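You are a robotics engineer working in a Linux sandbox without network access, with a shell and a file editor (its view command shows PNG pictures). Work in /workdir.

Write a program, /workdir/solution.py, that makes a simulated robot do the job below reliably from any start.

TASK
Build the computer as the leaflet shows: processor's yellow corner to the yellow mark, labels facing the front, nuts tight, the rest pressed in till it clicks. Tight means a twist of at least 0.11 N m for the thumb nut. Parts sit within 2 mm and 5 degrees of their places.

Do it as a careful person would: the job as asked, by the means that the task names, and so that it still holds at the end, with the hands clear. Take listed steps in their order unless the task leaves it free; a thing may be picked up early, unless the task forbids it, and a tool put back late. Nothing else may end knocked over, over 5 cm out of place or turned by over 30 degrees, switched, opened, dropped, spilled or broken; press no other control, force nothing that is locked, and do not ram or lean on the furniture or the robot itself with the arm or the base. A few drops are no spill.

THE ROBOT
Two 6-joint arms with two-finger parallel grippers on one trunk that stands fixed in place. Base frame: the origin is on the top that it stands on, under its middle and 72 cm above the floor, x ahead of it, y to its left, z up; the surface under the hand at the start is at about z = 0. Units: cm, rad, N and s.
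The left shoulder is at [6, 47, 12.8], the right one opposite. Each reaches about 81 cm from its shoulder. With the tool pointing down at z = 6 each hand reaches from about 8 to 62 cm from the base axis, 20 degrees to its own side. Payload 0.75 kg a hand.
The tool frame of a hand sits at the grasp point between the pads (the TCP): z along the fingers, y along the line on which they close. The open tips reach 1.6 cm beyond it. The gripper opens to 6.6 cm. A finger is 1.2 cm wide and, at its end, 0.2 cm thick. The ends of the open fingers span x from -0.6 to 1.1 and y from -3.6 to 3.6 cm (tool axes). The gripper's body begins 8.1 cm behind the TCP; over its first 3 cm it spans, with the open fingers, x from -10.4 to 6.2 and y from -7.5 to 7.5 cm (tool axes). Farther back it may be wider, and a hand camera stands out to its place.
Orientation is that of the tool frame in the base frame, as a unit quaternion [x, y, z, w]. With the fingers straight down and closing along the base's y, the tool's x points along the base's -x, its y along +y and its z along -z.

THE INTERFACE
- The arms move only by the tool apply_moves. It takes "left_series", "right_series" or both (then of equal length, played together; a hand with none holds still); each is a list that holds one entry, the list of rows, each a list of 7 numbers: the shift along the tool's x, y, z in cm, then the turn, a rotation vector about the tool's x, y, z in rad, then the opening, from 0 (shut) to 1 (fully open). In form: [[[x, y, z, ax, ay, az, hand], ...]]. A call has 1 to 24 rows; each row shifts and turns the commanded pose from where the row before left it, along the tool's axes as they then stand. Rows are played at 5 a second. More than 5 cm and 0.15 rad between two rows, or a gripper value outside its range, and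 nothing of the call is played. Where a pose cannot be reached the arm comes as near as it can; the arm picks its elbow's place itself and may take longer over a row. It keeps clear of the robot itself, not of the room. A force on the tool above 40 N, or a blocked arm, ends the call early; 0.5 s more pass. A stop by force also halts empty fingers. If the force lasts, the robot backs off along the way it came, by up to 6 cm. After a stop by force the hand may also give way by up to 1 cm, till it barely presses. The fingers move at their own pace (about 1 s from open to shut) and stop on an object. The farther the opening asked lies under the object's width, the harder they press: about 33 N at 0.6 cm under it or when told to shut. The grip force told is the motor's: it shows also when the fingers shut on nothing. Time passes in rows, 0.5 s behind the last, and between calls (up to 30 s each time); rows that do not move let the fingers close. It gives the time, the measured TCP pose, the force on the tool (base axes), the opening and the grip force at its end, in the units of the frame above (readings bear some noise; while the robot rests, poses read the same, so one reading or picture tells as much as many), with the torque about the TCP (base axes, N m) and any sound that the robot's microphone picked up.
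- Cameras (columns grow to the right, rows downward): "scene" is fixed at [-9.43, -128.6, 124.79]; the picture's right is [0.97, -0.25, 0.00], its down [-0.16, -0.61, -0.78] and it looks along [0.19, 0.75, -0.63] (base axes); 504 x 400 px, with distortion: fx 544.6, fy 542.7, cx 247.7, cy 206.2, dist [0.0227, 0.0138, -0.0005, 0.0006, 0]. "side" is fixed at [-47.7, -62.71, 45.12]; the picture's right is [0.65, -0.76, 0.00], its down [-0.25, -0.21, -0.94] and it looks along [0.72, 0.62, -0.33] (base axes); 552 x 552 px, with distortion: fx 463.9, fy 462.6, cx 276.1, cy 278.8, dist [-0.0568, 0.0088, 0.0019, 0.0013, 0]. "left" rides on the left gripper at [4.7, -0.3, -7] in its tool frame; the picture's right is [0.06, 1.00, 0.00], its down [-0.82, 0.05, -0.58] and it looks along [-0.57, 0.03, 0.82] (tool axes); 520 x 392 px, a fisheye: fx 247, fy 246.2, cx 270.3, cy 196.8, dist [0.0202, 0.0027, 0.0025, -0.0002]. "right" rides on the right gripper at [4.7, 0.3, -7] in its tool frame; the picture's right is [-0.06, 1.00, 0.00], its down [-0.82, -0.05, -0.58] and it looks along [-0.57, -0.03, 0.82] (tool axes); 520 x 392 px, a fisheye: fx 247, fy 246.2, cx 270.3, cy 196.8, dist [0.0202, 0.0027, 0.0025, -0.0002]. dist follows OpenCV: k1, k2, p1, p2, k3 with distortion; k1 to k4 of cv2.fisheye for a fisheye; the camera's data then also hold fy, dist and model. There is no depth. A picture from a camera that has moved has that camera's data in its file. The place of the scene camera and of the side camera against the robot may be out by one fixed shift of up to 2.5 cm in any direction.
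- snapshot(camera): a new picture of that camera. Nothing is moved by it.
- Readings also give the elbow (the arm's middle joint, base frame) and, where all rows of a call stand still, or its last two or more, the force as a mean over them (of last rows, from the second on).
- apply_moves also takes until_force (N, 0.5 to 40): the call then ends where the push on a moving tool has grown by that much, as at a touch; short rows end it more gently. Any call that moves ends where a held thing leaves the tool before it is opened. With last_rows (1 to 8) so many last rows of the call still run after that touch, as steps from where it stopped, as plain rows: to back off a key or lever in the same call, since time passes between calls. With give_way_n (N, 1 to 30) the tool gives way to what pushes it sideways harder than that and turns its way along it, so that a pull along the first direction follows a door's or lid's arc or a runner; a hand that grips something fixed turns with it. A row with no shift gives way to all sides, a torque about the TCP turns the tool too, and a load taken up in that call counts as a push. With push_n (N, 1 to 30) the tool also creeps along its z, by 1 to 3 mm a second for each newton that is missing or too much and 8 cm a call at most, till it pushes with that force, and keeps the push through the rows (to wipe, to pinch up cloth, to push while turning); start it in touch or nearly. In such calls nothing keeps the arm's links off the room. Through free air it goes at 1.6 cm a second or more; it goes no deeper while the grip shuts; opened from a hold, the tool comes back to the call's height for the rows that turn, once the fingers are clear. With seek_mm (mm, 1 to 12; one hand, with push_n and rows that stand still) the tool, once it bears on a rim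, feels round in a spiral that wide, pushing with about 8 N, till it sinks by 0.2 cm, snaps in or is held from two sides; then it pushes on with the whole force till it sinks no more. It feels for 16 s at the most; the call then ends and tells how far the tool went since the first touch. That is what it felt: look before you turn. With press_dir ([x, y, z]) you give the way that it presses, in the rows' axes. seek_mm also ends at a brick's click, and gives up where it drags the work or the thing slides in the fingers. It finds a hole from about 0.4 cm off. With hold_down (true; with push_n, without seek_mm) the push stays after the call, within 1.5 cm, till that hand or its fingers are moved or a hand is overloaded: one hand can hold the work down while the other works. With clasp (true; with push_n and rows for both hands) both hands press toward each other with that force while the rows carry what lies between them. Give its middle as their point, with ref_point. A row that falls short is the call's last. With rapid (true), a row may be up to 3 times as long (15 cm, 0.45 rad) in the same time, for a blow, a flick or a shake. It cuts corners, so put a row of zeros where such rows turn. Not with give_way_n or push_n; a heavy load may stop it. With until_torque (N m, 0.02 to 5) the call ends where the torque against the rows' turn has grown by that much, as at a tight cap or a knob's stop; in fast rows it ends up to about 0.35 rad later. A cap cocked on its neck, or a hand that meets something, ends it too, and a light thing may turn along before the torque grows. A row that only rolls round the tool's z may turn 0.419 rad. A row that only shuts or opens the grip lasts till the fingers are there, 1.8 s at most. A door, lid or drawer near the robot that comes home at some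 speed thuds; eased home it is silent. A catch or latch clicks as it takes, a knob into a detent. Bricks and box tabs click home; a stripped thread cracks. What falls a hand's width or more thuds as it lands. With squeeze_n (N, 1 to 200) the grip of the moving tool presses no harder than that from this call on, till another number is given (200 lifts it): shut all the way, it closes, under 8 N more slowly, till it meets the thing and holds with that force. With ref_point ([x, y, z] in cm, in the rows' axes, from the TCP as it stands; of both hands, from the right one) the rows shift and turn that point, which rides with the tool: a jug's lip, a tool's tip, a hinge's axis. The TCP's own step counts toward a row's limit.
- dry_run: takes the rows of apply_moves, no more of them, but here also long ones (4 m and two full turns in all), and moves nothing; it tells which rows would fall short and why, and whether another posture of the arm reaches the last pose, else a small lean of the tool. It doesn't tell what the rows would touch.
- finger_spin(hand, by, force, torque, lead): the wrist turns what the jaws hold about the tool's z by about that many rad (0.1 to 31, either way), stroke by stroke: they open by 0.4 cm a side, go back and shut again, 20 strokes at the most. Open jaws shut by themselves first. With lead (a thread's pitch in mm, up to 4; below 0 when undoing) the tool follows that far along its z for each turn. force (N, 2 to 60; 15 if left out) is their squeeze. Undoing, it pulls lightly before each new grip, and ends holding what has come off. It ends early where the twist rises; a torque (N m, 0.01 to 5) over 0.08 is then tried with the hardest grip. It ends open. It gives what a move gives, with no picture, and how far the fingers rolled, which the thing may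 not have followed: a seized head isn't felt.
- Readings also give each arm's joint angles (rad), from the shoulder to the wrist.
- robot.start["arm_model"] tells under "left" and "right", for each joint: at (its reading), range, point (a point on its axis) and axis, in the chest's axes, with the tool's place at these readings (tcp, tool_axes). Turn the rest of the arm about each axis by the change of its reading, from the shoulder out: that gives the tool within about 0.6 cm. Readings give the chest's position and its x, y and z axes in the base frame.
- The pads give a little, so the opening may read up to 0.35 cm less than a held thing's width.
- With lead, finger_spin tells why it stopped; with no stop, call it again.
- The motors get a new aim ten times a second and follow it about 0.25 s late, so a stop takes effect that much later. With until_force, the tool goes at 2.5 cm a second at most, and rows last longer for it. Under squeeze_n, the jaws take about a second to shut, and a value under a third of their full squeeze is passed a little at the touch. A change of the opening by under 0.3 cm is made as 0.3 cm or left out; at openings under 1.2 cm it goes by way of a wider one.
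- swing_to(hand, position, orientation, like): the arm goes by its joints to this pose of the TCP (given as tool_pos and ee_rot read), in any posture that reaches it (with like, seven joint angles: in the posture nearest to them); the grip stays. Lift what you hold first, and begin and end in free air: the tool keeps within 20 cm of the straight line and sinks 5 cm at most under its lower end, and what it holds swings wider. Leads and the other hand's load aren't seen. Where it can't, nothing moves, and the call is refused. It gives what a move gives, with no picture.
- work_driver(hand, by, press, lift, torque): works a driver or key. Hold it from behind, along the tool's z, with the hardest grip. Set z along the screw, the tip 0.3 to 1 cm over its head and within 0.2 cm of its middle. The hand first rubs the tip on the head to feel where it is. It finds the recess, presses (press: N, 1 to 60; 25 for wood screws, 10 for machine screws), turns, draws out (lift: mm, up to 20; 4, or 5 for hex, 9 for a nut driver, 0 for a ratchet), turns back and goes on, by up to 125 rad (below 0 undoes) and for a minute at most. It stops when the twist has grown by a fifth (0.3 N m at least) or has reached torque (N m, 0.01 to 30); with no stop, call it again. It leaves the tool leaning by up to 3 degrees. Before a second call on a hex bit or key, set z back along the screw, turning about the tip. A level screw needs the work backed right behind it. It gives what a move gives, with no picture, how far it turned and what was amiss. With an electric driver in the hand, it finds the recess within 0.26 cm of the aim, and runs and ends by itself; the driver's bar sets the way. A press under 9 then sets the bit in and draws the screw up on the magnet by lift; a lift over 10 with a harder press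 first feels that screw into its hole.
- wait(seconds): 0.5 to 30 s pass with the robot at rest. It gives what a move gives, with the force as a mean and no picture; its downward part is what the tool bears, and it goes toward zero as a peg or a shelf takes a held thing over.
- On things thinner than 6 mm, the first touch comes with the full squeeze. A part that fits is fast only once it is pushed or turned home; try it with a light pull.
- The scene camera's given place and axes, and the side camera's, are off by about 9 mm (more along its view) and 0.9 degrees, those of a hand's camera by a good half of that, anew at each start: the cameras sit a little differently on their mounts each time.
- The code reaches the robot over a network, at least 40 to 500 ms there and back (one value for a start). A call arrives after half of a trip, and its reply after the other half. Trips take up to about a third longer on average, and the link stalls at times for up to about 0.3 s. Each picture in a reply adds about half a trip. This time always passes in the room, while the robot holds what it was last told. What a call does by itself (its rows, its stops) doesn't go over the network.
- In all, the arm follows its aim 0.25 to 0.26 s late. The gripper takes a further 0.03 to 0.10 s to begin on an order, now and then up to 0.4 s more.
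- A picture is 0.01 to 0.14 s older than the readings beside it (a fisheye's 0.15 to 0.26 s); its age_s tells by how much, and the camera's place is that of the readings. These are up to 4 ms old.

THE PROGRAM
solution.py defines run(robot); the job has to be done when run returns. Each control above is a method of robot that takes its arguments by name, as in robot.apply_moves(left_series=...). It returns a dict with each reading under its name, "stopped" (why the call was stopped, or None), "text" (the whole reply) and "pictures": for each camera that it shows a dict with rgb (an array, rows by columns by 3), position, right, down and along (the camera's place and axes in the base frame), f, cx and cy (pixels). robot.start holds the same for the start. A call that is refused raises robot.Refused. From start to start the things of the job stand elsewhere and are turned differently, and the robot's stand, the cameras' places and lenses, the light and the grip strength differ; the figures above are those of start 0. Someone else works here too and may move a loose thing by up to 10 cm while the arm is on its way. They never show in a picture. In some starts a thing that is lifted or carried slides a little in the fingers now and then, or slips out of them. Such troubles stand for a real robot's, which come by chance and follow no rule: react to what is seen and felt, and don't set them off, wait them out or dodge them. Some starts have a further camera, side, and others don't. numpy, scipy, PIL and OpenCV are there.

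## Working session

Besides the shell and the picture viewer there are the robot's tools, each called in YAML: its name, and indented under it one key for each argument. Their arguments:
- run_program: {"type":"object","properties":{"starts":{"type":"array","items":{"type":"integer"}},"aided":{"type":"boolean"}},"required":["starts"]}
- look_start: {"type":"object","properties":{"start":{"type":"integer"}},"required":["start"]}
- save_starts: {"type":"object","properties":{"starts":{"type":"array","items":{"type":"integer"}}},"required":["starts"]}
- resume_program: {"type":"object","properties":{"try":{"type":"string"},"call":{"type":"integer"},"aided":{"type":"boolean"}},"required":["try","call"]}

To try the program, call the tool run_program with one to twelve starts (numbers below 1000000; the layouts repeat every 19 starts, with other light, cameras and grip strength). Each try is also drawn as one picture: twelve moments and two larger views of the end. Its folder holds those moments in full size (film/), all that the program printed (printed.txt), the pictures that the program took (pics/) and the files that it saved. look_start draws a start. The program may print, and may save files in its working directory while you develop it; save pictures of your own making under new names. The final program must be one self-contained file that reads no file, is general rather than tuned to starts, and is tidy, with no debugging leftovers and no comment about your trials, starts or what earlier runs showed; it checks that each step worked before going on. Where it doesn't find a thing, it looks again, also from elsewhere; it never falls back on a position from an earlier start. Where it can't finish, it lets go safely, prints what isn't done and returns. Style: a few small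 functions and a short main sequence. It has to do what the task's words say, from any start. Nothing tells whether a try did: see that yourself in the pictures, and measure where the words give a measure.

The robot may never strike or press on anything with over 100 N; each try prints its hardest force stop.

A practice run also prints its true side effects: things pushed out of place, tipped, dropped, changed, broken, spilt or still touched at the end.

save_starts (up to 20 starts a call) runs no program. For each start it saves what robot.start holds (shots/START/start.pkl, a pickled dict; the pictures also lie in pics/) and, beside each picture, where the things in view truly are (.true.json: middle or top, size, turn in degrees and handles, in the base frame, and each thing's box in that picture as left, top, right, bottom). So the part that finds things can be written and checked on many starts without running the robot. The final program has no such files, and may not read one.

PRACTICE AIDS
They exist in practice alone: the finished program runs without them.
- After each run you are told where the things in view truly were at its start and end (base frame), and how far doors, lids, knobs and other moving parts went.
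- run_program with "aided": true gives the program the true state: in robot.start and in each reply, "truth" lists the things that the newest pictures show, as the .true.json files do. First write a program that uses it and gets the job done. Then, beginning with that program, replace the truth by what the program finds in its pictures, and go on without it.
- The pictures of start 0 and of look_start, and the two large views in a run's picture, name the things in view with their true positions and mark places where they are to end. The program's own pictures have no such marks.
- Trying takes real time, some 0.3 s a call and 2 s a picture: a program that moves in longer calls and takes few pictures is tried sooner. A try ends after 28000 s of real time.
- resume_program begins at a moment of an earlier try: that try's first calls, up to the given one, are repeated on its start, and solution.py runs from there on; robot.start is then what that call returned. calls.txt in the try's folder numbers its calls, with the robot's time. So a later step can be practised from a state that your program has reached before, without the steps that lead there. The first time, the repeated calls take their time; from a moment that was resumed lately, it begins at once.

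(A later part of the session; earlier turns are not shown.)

View /workdir/tmp/m.png

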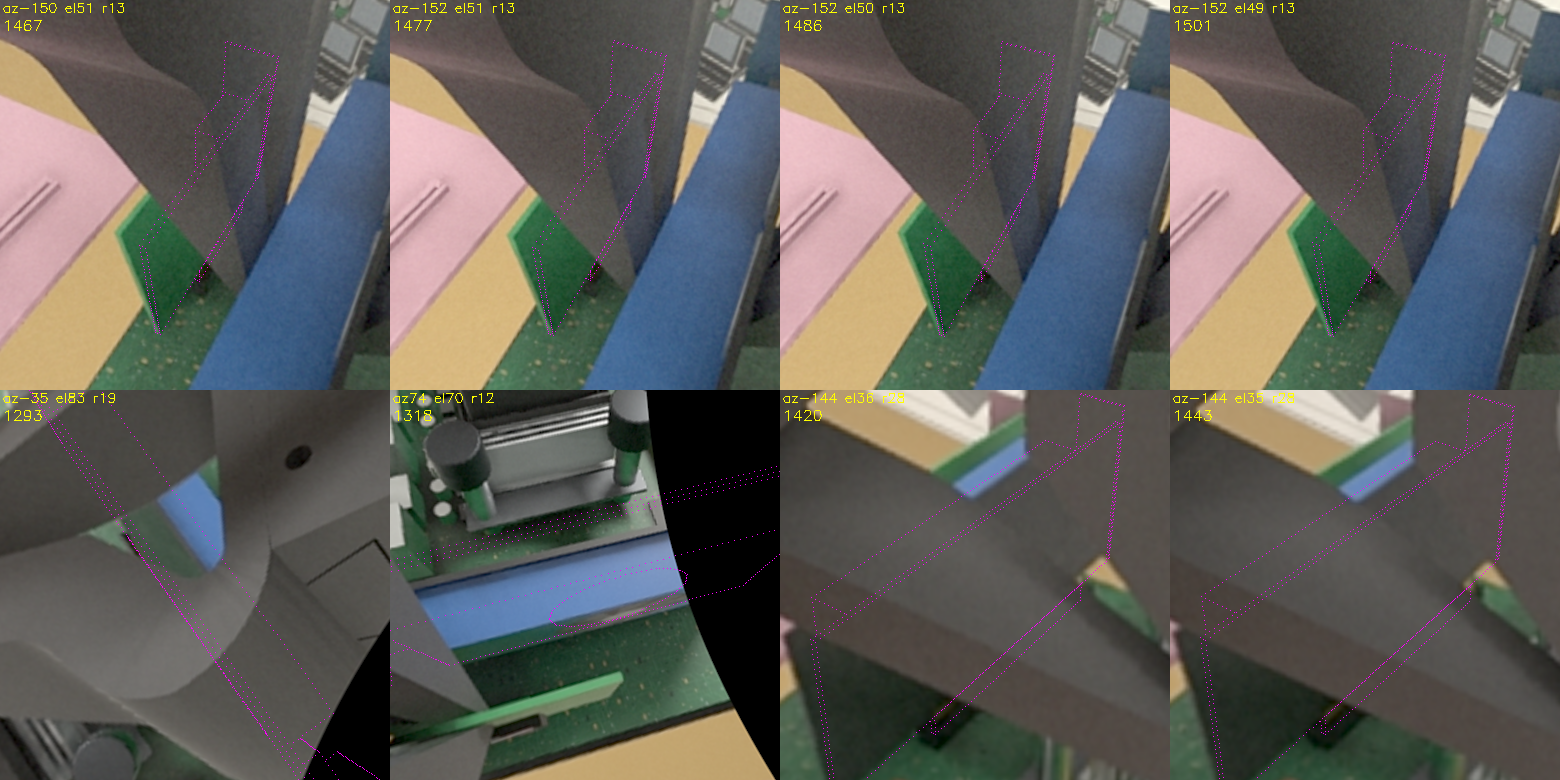

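```bash
cd /workdir; ls; ls runs | tail -8; wc -l src/*.py
```

```text
dev
exp.py
mont.py
pics
runs
shots
solution.py
src
start0
summ.py
tmp
054_start52
054_start54
054_start55
054_start57
055_start63
055_start65
055_start70
055_start74
   212 src/arm.py
   156 src/cell.py
   261 src/finder.py
    83 src/geo.py
    55 src/model.py
    90 src/parts.py
   157 src/plan.py
   126 src/search.py
   119 src/solid.py
    57 src/space.py
    88 src/survey.py
   154 src/vision.py
   499 src/work.py
    93 src/world.py
  2150 total
```

```bash
cd /workdir; cat src/work.py
```

```text
from plan import *

import builtins; mark = lambda cell, tag: builtins.MARK(cell, tag)  # dbg


# ---------------------------------------------------------------- taking, passing and carrying parts

PAD = TIP - 0.4 * Z


def reach(arm, goal, step=2.5, exact=0.05):
    """Moves the tool straight to a pose, allowing for the error seen in the last pictures; it may touch down a little short of it."""
    goal, bias, heights = goal @ inv(arm.trim), arm.bias, []
    slack = np.clip(30 * arm.scatter(arm.joints)[2] - 0.12, 0, 0.2)
    for attempt in range(7):
        played = arm.line(goal, step)
        (far, angle), within = apart(arm.tool, goal), exact + 0.008 * attempt
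        heights.append((arm.tool - goal)[2, 3] - slack)
        if played and far < 2 * within + slack / 2 and angle < 15 * within and np.hypot(*(arm.tool - goal)[:2, 3]) < within:
            return
        if not played or (attempt and min(heights) > 0.08 and sum(heights) > 0.5 and heights[-1] > heights[-2] - 0.1):
            note('    blocked', np.array(heights), (arm.tool - goal)[:3, 3], arm.reply['stopped'])  # dbg
            arm.bias = bias * played
            arm.relax()
            if played and heights[-1] < 0.38:
                return
            raise Trouble(f"the {arm.side} hand was held up")


def press_in(arm, home, most, aside=(0, 0)):
    """Presses down toward a tool pose, harder and harder, until there is a click or the fingers slip past it.

    It begins by so much aside, and so draws what it touches to the middle.
    """
    force = 0
    while force <= most and not arm.clicked and (height := (arm.tool - home)[2, 3]) > -0.25:
        played = arm.line(shift(*np.multiply(aside, force < 8), height - 0.15) @ home, push=-force * Z)
        note(f"  {force}N {(arm.tool - home)[:3, 3]}", 'CLICK' * arm.clicked, arm.reply['stopped'] or '', end='')  # dbg
        force += 4 * (height - (arm.tool - home)[2, 3] < 0.1) if played else 99
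    note('')  # dbg
    arm.relax()


def hold(arm, part, at, loose):
    part.put(at, loose, 0.04, loose, 0.015, loose / 3, 0.015, holder=arm, pivot=PAD)
    arm.load, part.proofs = part, []


def close_on(arm, part, number, grasp):
    """Shuts the fingers on a part, which centres it between them; tells whether they hold it."""
    width, at = part.kind.grasps[1][number], held_at(part) if part.holder else part.at
    arm.grip(0)
    if not width - 0.5 < arm.width < width + 0.25:
        note('    width', arm.width)  # dbg
        arm.grip(arm.width + 1.2)
        return False
    hold(arm, part, from_twist(to_twist(inv(arm.tool @ arm.trim) @ at @ grasp) * (1, 0, 1, 0, 1, 0)) @ inv(grasp), 0.15)
    part.grasp = number
    return True


def withdraw(arm):
    """Backs the open fingers off along their length, or upward where that is not possible."""
    tool = arm.tool @ arm.trim
    for goal in (tool @ shift(z=-3.5), shift(z=3.5) @ tool, tool @ shift(z=-2)):
        if np.all(np.isfinite(arm.straight(goal))):
            return reach(arm, goal, 1.2, 1)


def let_go(arm, gap):
    """Opens the fingers by a gap a side and backs off; the part is taken to stay where it is."""
    part, at = arm.load, held_at(arm.load)
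    arm.grip(arm.width + 0.15 + 2 * gap)
    arm.load = None
    part.put(at, 0.2, 0.05)
    withdraw(arm)


def ease_out(arm):
    """Draws a part up out of its slot, rocking it a little so that it does not wedge."""
    tips = arm.tool @ shift(*TIP)
    poses = [shift(z=0.16 * row) @ tips @ turn(0, (2, 0, -2, 0)[row % 4]) @ shift(*-TIP) for row in range(14)]
    arm.follow(arm.ik(np.repeat(poses, 2, 0)))


def straddle(cell, arm, part, aim):
    """Lowers the open fingers around a part; where their tips come close to what it lies on, they feel their way down onto that."""
    def headroom(tool):
        points = hand_points(tool, arm.width)
        return (points[:, 2] - cell.ground([part]).height(points)).min()

    grounded = headroom(aim) < 0.1 and carry(aim, TIP)[2] < 0.9
    reach(arm, aim @ shift(z=-1.2), 1.2, 0.12)
    reach(arm, shift(z=0.25 if grounded else -0.05) @ aim, 1.5, 0.07)
    note('    straddle', round(headroom(aim), 2), (arm.tool @ arm.trim - aim)[:3, 3], end='')  # dbg
    if grounded:
        arm.clicked = False
        press_in(arm, shift(z=-0.2) @ aim @ inv(arm.trim), 4)
        part.put(shift(z=headroom(arm.tool @ arm.trim)) @ part.at, 0.3, 0.05)
    elif part.kind.lands and (arm.tool @ arm.trim - aim)[2, 3] > 0.04:
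        reach(arm, shift(z=-0.1) @ aim, 1.5, 0.07)


def pick(cell, arm, part, shots, number, options):
    """Takes a lying part by the numbered grasp and lifts it."""
    grasp, opening = part.kind.grasps[0][number], part.kind.grasps[1][number] + 2 * options.gap[number]
    aim, middle = options.at[number] @ grasp, carry(part.at, part.shape.middle)
    part.tried.append(number)
    cell.clear_away(cell.other(arm))
    arm.grip(opening)
    cell.go(arm, arm.ik(aim @ shift(z=-3)))
    cell.widen(arm)
    part.put(options.at[number], 0.3, 0.05)
    if refine(cell, shots + cell.shoot(arm), part)[1] < 0.45 or np.linalg.norm(carry(part.at, part.shape.middle) - middle) > 0.6:
        raise Trouble(f"the {part.name} is not where it was")
    part.put(min(part.at @ part.kind.alike, key=lambda at: apart(at @ grasp, aim)[1]), 0.3, 0.05)
    racked = part.mat and part.shape.high[2] > 1 and part.at[2, 2] > 0.8 and part in riders(cell, part.mat, part.mat.at)
    arm.grip(opening)
    straddle(cell, arm, part, part.at @ grasp)
    if not close_on(arm, part, number, grasp):
        withdraw(arm)
        raise Trouble(f"the {part.name} was missed")
    taken = arm.tool @ arm.trim
    if racked:
        ease_out(arm)
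    arm.line(shift(z=4) @ taken @ inv(arm.trim), 1.0, 0 * Z)
    if (arm.tool @ arm.trim - taken)[2, 3] < 2.6 or (racked and in_place(cell, cell.shoot(arm), part.mat)[0] < 0.4):
        note('    lifted', (arm.tool @ arm.trim - taken)[:3, 3])  # dbg
        arm.line(taken @ inv(arm.trim), 0.5, 0 * Z)
        let_go(arm, options.gap[number])
        raise Trouble(f"the {part.name} is stuck")
    part.tried.pop()
    measure_held(cell, part, [arm], keep=True)


def search_hand(cell, shots, part):
    """Tries where a part may have slid to between the pads."""
    evidence, tool = [Evidence(shot, staged(shot, known(cell, [part]))) for shot in shots], part.holder.tool @ part.holder.trim
    slides = [tool @ shift(*PAD + RANDOM.normal(size=3) * (0.5, 0, 0.5)) @ turn(1, RANDOM.normal() * 12) @ shift(*-PAD) @ part.at for _ in range(300)]
    off = to_twist(shift(*-PAD) @ inv(tool) @ match(evidence, part.shape, np.array(slides), 0.2, 0.04)[0] @ inv(part.at) @ shift(*PAD))
    return shift(*PAD) @ from_twist(off * (1, 0, 1, 0, 1, 0)) @ shift(*-PAD) @ part.at


def measure_held(cell, part, arms, keep=False):
    """Measures how a part sits in the hand, also by the pictures kept of it unless it has slid since; gives the new ones."""
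    arm, shots = part.holder, cell.shoot(*arms)
    if arm.width < part.kind.grasps[1][part.grasp] - 0.5:
        raise Trouble(f"the {part.name} has slipped out")

    def test(reaches):
        return hits([outline for outline in measure(cell, part.proofs + shots, part, reaches) if outline.shot in shots], part)

    found, at = test((7, 4, 3, 2)), part.at
    for search in (False, True):
        if found.mean() < 0.6:
            steady = dict(vars(part))
            hold(arm, part, search_hand(cell, shots, part) if search else at, 0.4)
            slid = test((12, 7, 4, 3, 2))
            slid.sum() >= 1.25 * found.sum() + 12 and note('    slid?', search, found.sum(), len(found), slid.sum(), len(slid), to_twist(inv(at) @ part.at))  # dbg
            if slid.sum() < 1.25 * found.sum() + 12:
                vars(part).update(steady)
                slid = test((3, 2))
            found = slid
    part.proofs += shots * keep
    (keep or found.mean() < .6) and note('    held', found.sum(), len(found), carry(inv(part.at), TIP), to_twist(inv(part.at) @ inv(part.kind.grasps[0][part.grasp]))[3:] * 57)  # dbg
    if found.mean() < 0.25 and len(found) > 60:
        raise Trouble(f"the {part.name} is not seen in the hand")
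    return shots


def watch(cell, part, shunned=()):
    """Takes the free hand to where its camera tells most of a held part."""
    arm, watcher, foot = part.holder, cell.other(part.holder), held_at(part)[None, :3, 3]
    choices = np.concatenate([cell.viewpoints(watcher, foot, near, near + 8, cell.figure(arm) + list(shunned), 30, 15) for near in (13, 21, 29)])
    cell.go(watcher, telling(cell, watcher, part, choices, insight(cell, arm, None, part)))
    cell.widen(watcher)


def inspect(cell, part):
    """Measures a held part afresh, over the bare table."""
    arm = part.holder
    cell.clear_away(cell.other(arm))
    cell.go(arm, arm.ik(shift(z=4) @ resting(cell, part) @ inv(part.at)))
    watch(cell, part)
    hold(arm, part, part.at, 0.3)
    measure_held(cell, part, cell.arms, keep=True)
    cell.clear_away(cell.other(arm))


def hand_over(cell, part, number):
    """Passes the held part to the other hand, which takes it by the numbered grasp."""
    giver, taker = part.holder, cell.other(part.holder)
    grasp, width = (column[number] for column in part.kind.grasps[:2])
    at = meeting(cell, part, giver, inv(part.at), grasp)
    if at is None:
        raise Trouble(f"no place to pass the {part.name} on")
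    cell.clear_away(taker)
    cell.go(giver, giver.ik(at @ inv(part.at)))
    taker.grip(width + 2.4)
    cell.go(taker, taker.ik(held_at(part) @ grasp @ shift(z=-5)))
    for back, gap, exact in ((2.2, 1.2, 0.15), (0, 0.7, 0.1)):
        measure_held(cell, part, cell.arms)
        taker.grip(width + 2 * gap)
        reach(taker, held_at(part) @ grasp @ shift(z=-back), 1.2, exact)
    if not close_on(taker, part, number, grasp):
        withdraw(taker)
        raise Trouble(f"the {part.name} was missed in passing it on")
    giver.load = None
    giver.grip(giver.width + 1.4)
    withdraw(giver)
    measure_held(cell, part, cell.arms, keep=True)


def set_down(cell, part, at, gap):
    """Stands the held part on the table."""
    arm, tool = part.holder, at @ inv(part.at)
    cell.go(arm, arm.ik(shift(z=2.5) @ tool))
    reach(arm, shift(z=0.7) @ tool, 1.2, 0.2)
    arm.line(tool, 0.4, -2 * Z)
    let_go(arm, gap)
    part.grasp = part.grasp if at[2, 2] > 0.96 else None


# ---------------------------------------------------------------- fitting parts

def check_hold(part, planned):
    """Makes sure that a part sits in the hand about as by the planned grasp."""
    slide, angle = apart(planned @ shift(*TIP), inv(part.at) @ shift(*TIP))
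    if slide > 0.8 or angle > 11:
        raise Trouble(f"the {part.name} has slid in the fingers")


def line_up(cell, part, seat, planned):
    """Brings a held part right over its seat (in the board's frame), watched by both cameras."""
    arm, over = part.holder, lambda height: shift(z=part.kind.entry + height) @ cell.board.at @ seat @ inv(part.at)
    cell.go(arm, arm.ik(over(1.6)))
    watch(cell, part, cell.figure(arm, arm.ik(over(-part.kind.entry))))
    for attempt in range(6):
        shots = measure_held(cell, part, cell.arms)
        if not attempt and find_again(cell, shots, cell.board):
            raise Trouble("the board has been moved")
        check_hold(part, planned)
        off = to_twist(inv(over(0.35) @ part.at) @ held_at(part))
        if attempt and np.hypot(*off[:2]) < 0.05 + 0.01 * attempt and np.linalg.norm(off[3:]) < 0.015 + 0.002 * attempt:
            break
        reach(arm, over(0.35), 1.0)
    note('  lined', attempt, off[:3], np.degrees(off[3:]).round(1))  # dbg


def insert(cell, part, seat):
    """Lowers a lined-up part into its socket and pushes it as far as the hold allows; takes it back if it stands on the rim."""
    arm, entry = part.holder, part.kind.entry
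    arm.clicked, home = False, cell.board.at @ seat @ inv(arm.trim @ part.at)
    for attempt in range(4):
        if attempt:
            reach(arm, shift(z=entry + 0.35) @ home @ arm.trim, 1.0)
        arm.line(shift(z=max(entry - 0.4, 0)) @ home, 0.5, 0 * Z)
        note('    entered', (arm.tool - home)[:3, 3], end='')  # dbg
        if arm.clicked or np.hypot(*(arm.tool - home)[:2, 3]) < part.kind.funnel + 0.02 * attempt:
            break
    press_in(arm, home, part.kind.push)
    if arm.clicked or entry < 0.5:
        return
    if part.kind.push > 12:
        measure_held(cell, part, cell.arms)
    off = to_twist(inv(cell.board.at @ seat) @ held_at(part))
    part.kind.push > 12 and note('    after', off * (1, 1, 1, 57, 57, 57))  # dbg
    if off[2] > entry - 0.17 or (part.shape is MEMORY and off[2] > 0.25 and (abs(off[0]) > 0.13 or off[2] > 0.38 + 0.03 * part.attempts)):
        reach(arm, shift(z=1.5) @ arm.tool @ arm.trim, 1.0, 1)
        raise Trouble(f"the {part.name} did not go in")


def deliver(cell, part, shots):
    """Takes a part to its seat and fastens it, or takes it one leg nearer; tells whether it is fast."""
    plan, final = next_leg(cell, part)
    note(part.name, ''.join(arm.side[0] for arm, _ in plan.chain), round(plan.cost, 1), 'tilt', round(np.degrees(np.arccos(min(plan.steepness, 1)))), '' if final else 'relay')  # dbg
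    planned = part.grasps[0][plan.chain[-1][1]]
    if not part.holder:
        pick(cell, plan.chain[0][0], part, shots, plan.chain[0][1], plan.pick)
    for _, number in plan.chain[1:]:
        hand_over(cell, part, number)
    check_hold(part, planned)
    if not final:
        set_down(cell, part, plan.goal, plan.gap)
        return False
    seat = inv(cell.board.at) @ plan.goal
    line_up(cell, part, seat, planned)
    mark(cell, 'over')  # dbg
    arm, part.presses = part.holder, 0
    insert(cell, part, seat)
    let_go(arm, plan.gap)
    mark(cell, 'let')  # dbg
    return (arm.clicked and part.kind.presser is not None) or fasten(cell, part)


def hover(cell, part, tools, width, rise):
    """Takes the better placed hand, open, to just above the best of some tool poses (part's frame); gives the arm and that pose."""
    poses = (seating(cell, part) @ part.kind.alike)[:, None] @ tools
    poses = shift(z=np.clip(offset(cell, part)[1], 0, part.kind.entry)) @ poses[poses[..., 2, 2] < -0.85]
    costs = [access(cell, arm, cell.board.at @ poses, np.full(len(poses), width), cell.ground([part]), rise)[0] + 10 * poses[:, 2, 2] for arm in cell.arms]
    side, number = np.unravel_index(np.argmin(costs), np.shape(costs))
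    if not np.isfinite(costs[side][number]):
        raise Trouble(f"no way to get at the {part.name}")
    arm = cell.arms[side]
    cell.clear_away(cell.other(arm))
    cell.go(arm, arm.ik(shift(z=rise) @ cell.board.at @ poses[number]))
    cell.widen(arm)
    shots = cell.shoot(arm)
    measure(cell, shots, None, (8, 5, 3, 2))
    if find_again(cell, shots, cell.board):
        raise Trouble("the board has been moved")
    return arm, cell.board.at @ poses[number]


def press_home(cell, part):
    """Presses a part that lies in its socket with two fingertips; tells whether it clicked."""
    spot, axis, spread = part.kind.presser
    arm, aim = hover(cell, part, pose(np.roll(np.eye(3), axis - 1, 0), spot + 0.4 * Z) @ SWIVELS @ shift(*-TIP), spread, 2.8)
    aside = (carry(part.at, spot) - carry(cell.board.at @ seating(cell, part), spot))[:2]
    arm.grip(spread)
    reach(arm, shift(*aside) @ aim, 1.0, 0.1)
    arm.clicked, part.presses = False, part.presses + 1
    arm.line(shift(z=-0.4) @ arm.tool, 0.5, 0 * Z)
    press_in(arm, shift(z=part.seat[2, 3] + spot[2] - carry(aim, TIP)[2]) @ aim @ inv(arm.trim), 32, aside)
    withdraw(arm)
    return arm.clicked


STROKE, FREE_TURN = 2.85, 33                    # rad: the wrist's roll to either side, and how far a nut turns well short of its seat
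NUT_GRIP, NUT_OFFSET, NUT_CLEAR = 3.15, 0.28, 3.1   # cm: the tips' height on a nut, its distance from the roll axis in a firm grip, the opening


def take_nut(arm, aim, squeeze):
    """Winds the open hand back and grips the head of a nut anew."""
    arm.grip(NUT_CLEAR)
    arm.roll(-STROKE)
    for attempt in range(2):
        off = (arm.tool - aim)[:3, 3]
        if attempt or np.hypot(*off[:2]) > 0.16 or abs(off[2]) > 0.35:
            reach(arm, aim, 1.0, 0.09)
        arm.grip(0, squeeze_n=squeeze)
        if 1.55 < arm.width < 2.0 and abs((arm.tool - aim)[2, 3]) < 0.5:
            return
        arm.grip(NUT_CLEAR)
    raise Trouble("the thumb nut was missed")


def run_down(arm, part, head):
    """Turns a nut by one stroke: quickly, or near its seat slowly and in a firm grip. Tells whether it met the seat."""
    near = part.turned > FREE_TURN
    take_nut(arm, head @ shift(x=-0.15 if near else -0.1), 200 if near else 22)
    arm.line(shift(z=-0.06) @ arm.tool, push=-2 * Z)
    if near:
        free = all(arm.roll(angle, 0.135, 2, until_torque=0.06) and arm.twist() < 0.12 for angle in (0, STROKE))
    else:
        free = arm.roll(STROKE, until_torque=0.06)
    part.turned += arm.read[5] + STROKE
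    note(f"    {part.turned:.1f}{'' if free else '*'} {arm.width:.2f} {arm.tool[2, 3] - head[2, 3]:.2f}", end='')  # dbg
    if arm.width < 1.5:
        raise Trouble("the thumb nut slipped from the fingers")
    arm.relax()
    return not free


def twist_tight(arm):
    """Turns a seated nut on slowly, till the fingers slip on it; gives the twist (N m) that it took, less the wrist's friction."""
    twists = []
    for _ in range(9):
        arm.roll(arm.aim[5] + 0.08, 0.03, 2)
        twists.append(arm.twist() - 0.035)
    note('    twists', np.array(twists), arm.width)  # dbg
    return np.sort(twists)[-3:].mean()


def tighten(cell, part):
    """Takes a nut that stands on its stud from straight above and turns it, stroke by stroke; tells whether it is tight."""
    arm, aim = hover(cell, part, shift(z=NUT_GRIP) @ np.array([turn(1, 0), turn(1, 3)]) @ DOWN @ shift(z=-TIP[2]), 1.77, 1.9)
    aim, travel, arm.trim = aim @ inv(arm.trim), aim[2, 3] - part.seat[2, 3] - NUT_GRIP - TIP[2], np.eye(4)
    aim = aim @ turn(2, np.degrees(arm.offset.value[5] - STROKE - arm.ik(aim)[5]))
    arm.grip(NUT_CLEAR)
    arm.roll(-STROKE)
    reach(arm, shift(z=1.4) @ aim, 1.0, 0.14)
    note('    lean', np.degrees(np.arccos(-aim[2, 2])).round(1), 'j3', arm.ik(aim)[2].round(2))  # dbg
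    seated, firm = False, 0
    try:
        for _ in range(20):
            head = shift(z=-min(0.0105 * part.turned, travel)) @ aim
            if not seated:
                seated = run_down(arm, part, head)
                continue
            take_nut(arm, head @ shift(x=-NUT_OFFSET), 200)
            twist = twist_tight(arm)
            if arm.width < 1.5:
                raise Trouble("the thumb nut slipped from the fingers")
            seated, firm = twist > 0.06, firm + (twist > 0.125)
            if firm == 2:
                break
        part.turned *= seated
        return seated and firm > 0
    finally:
        arm.grip(NUT_CLEAR, squeeze_n=200)
        withdraw(arm)


def fasten(cell, part):
    """Presses or screws home a part that lies loose at its seat; tells whether that was done."""
    return tighten(cell, part) if part.shape is NUT else part.kind.presser and press_home(cell, part)


def seating(cell, part):
    """The seat of a part in the board's frame, turned as the part lies."""
    return min(part.seat @ part.kind.alike, key=lambda seat: apart(cell.board.at @ seat, part.at)[1])


def offset(cell, part):
    """How a lying part is off its seat: sideways and upward (cm) and in angle (degrees)."""
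    off = inv(cell.board.at @ seating(cell, part)) @ part.at
    return np.hypot(*off[:2, 3]), off[2, 3], np.degrees(np.arccos(min(off[2, 2], 1))) if part.kind.alike is ROUND else apart(off, np.eye(4))[1]


def advance(cell, part):
    """Takes the next step with a part, by where it is; tells whether it is built in."""
    if part.holder:
        inspect(cell, part)
        return deliver(cell, part, None)
    if part.turned:
        return tighten(cell, part)
    shots = pinpoint(cell, part)
    if part.shape is BEEPER and not part.presses:
        tell_ends(cell, part, shots)
    aside, up, angle = offset(cell, part)
    if aside < 3: note('  seen', np.array([aside, up, angle]))  # dbg
    if part.kind.play:
        return np.all(np.less((aside, up, angle), part.kind.play)) or deliver(cell, part, shots)
    if part.presses > 1 and part.kind.presser and np.all(np.less((aside, up, angle), (0.2, 0.15, 5))):
        return True
    jammed = part.presses > 1 and up > 0.2 and part.shape is not COIN
    return fasten(cell, part) if aside < (0.7 if part.shape is COIN else 0.35) and up < part.kind.entry + 0.2 and angle < 10 and not jammed else deliver(cell, part, shots)


def recover(cell):
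    """Notes what has been lost from the hands, and backs them off from what they are close to."""
    for arm in cell.arms:
        part = arm.load
        if part and (arm.lost or arm.width < part.kind.grasps[1][part.grasp] - 0.5):
            part.put(shift(*held_at(part)[:2, 3]), 1)
            arm.load = None
        arm.lost = False
        if cell.room(arm, arm.joints[None], cell.ground()) < 1:
            with contextlib.suppress(Trouble):
                reach(arm, shift(z=2) @ arm.tool @ arm.trim, 1.0, 1) if arm.load else withdraw(arm)


def build(cell, step):
    """Builds in the parts of one step, which from then on count as pieces of the board. One that cannot be taken waits for the others."""
    while step:
        part = step[0]
        part.attempts += 1
        builtins.CUR[0] = cell.parts.index(part)  # dbg
        if part.attempts > 14:
            raise Trouble(f"the {part.name} could not be built in")
        try:
            if part.holder and part.attempts % 4 == 0 and part.kind.stands:
                set_down(cell, part, resting(cell, part), 0.5)
            if advance(cell, part):
                at = seating(cell, step.pop(0))
                cell.board.shape, part.base = Shape(*cell.board.shape.solids, *[solid.moved(at) for solid in part.shape.solids]), None
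                mark(cell, 'in')  # dbg
        except (Trouble, ValueError) as trouble:
            print(f"{part.name}: trying again, as {trouble}")
            isinstance(trouble, ValueError) and __import__('traceback').print_exc(limit=-4, file=__import__('sys').stdout)  # dbg
            note(f"!! {trouble}", [(arm.reply['stopped'] or '')[:70] for arm in cell.arms]); mark(cell, 'trouble')  # dbg
            recover(cell)
            if not part.holder and part not in riders(cell, cell.board, cell.board.at):
                step.append(step.pop(0))


def retire(cell):
    """Empties both hands and takes them out of the way."""
    for arm in cell.arms:
        with contextlib.suppress(Trouble):
            if arm.load:
                set_down(cell, arm.load, resting(cell, arm.load), 0.5)
            cell.clear_away(arm)
            cell.widen(arm)


# ---------------------------------------------------------------- the job

def run(robot):
    cell = Cell(robot)
    try:
        survey(cell)
        for step in cell.steps:
            build(cell, step)
        print("All parts are built in.")
    except (Trouble, robot.Refused) as trouble:
        print(f"Stopping, as {trouble}. Not built in: {', '.join(part.name for step in cell.steps for part in step)}.")
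    retire(cell)
```

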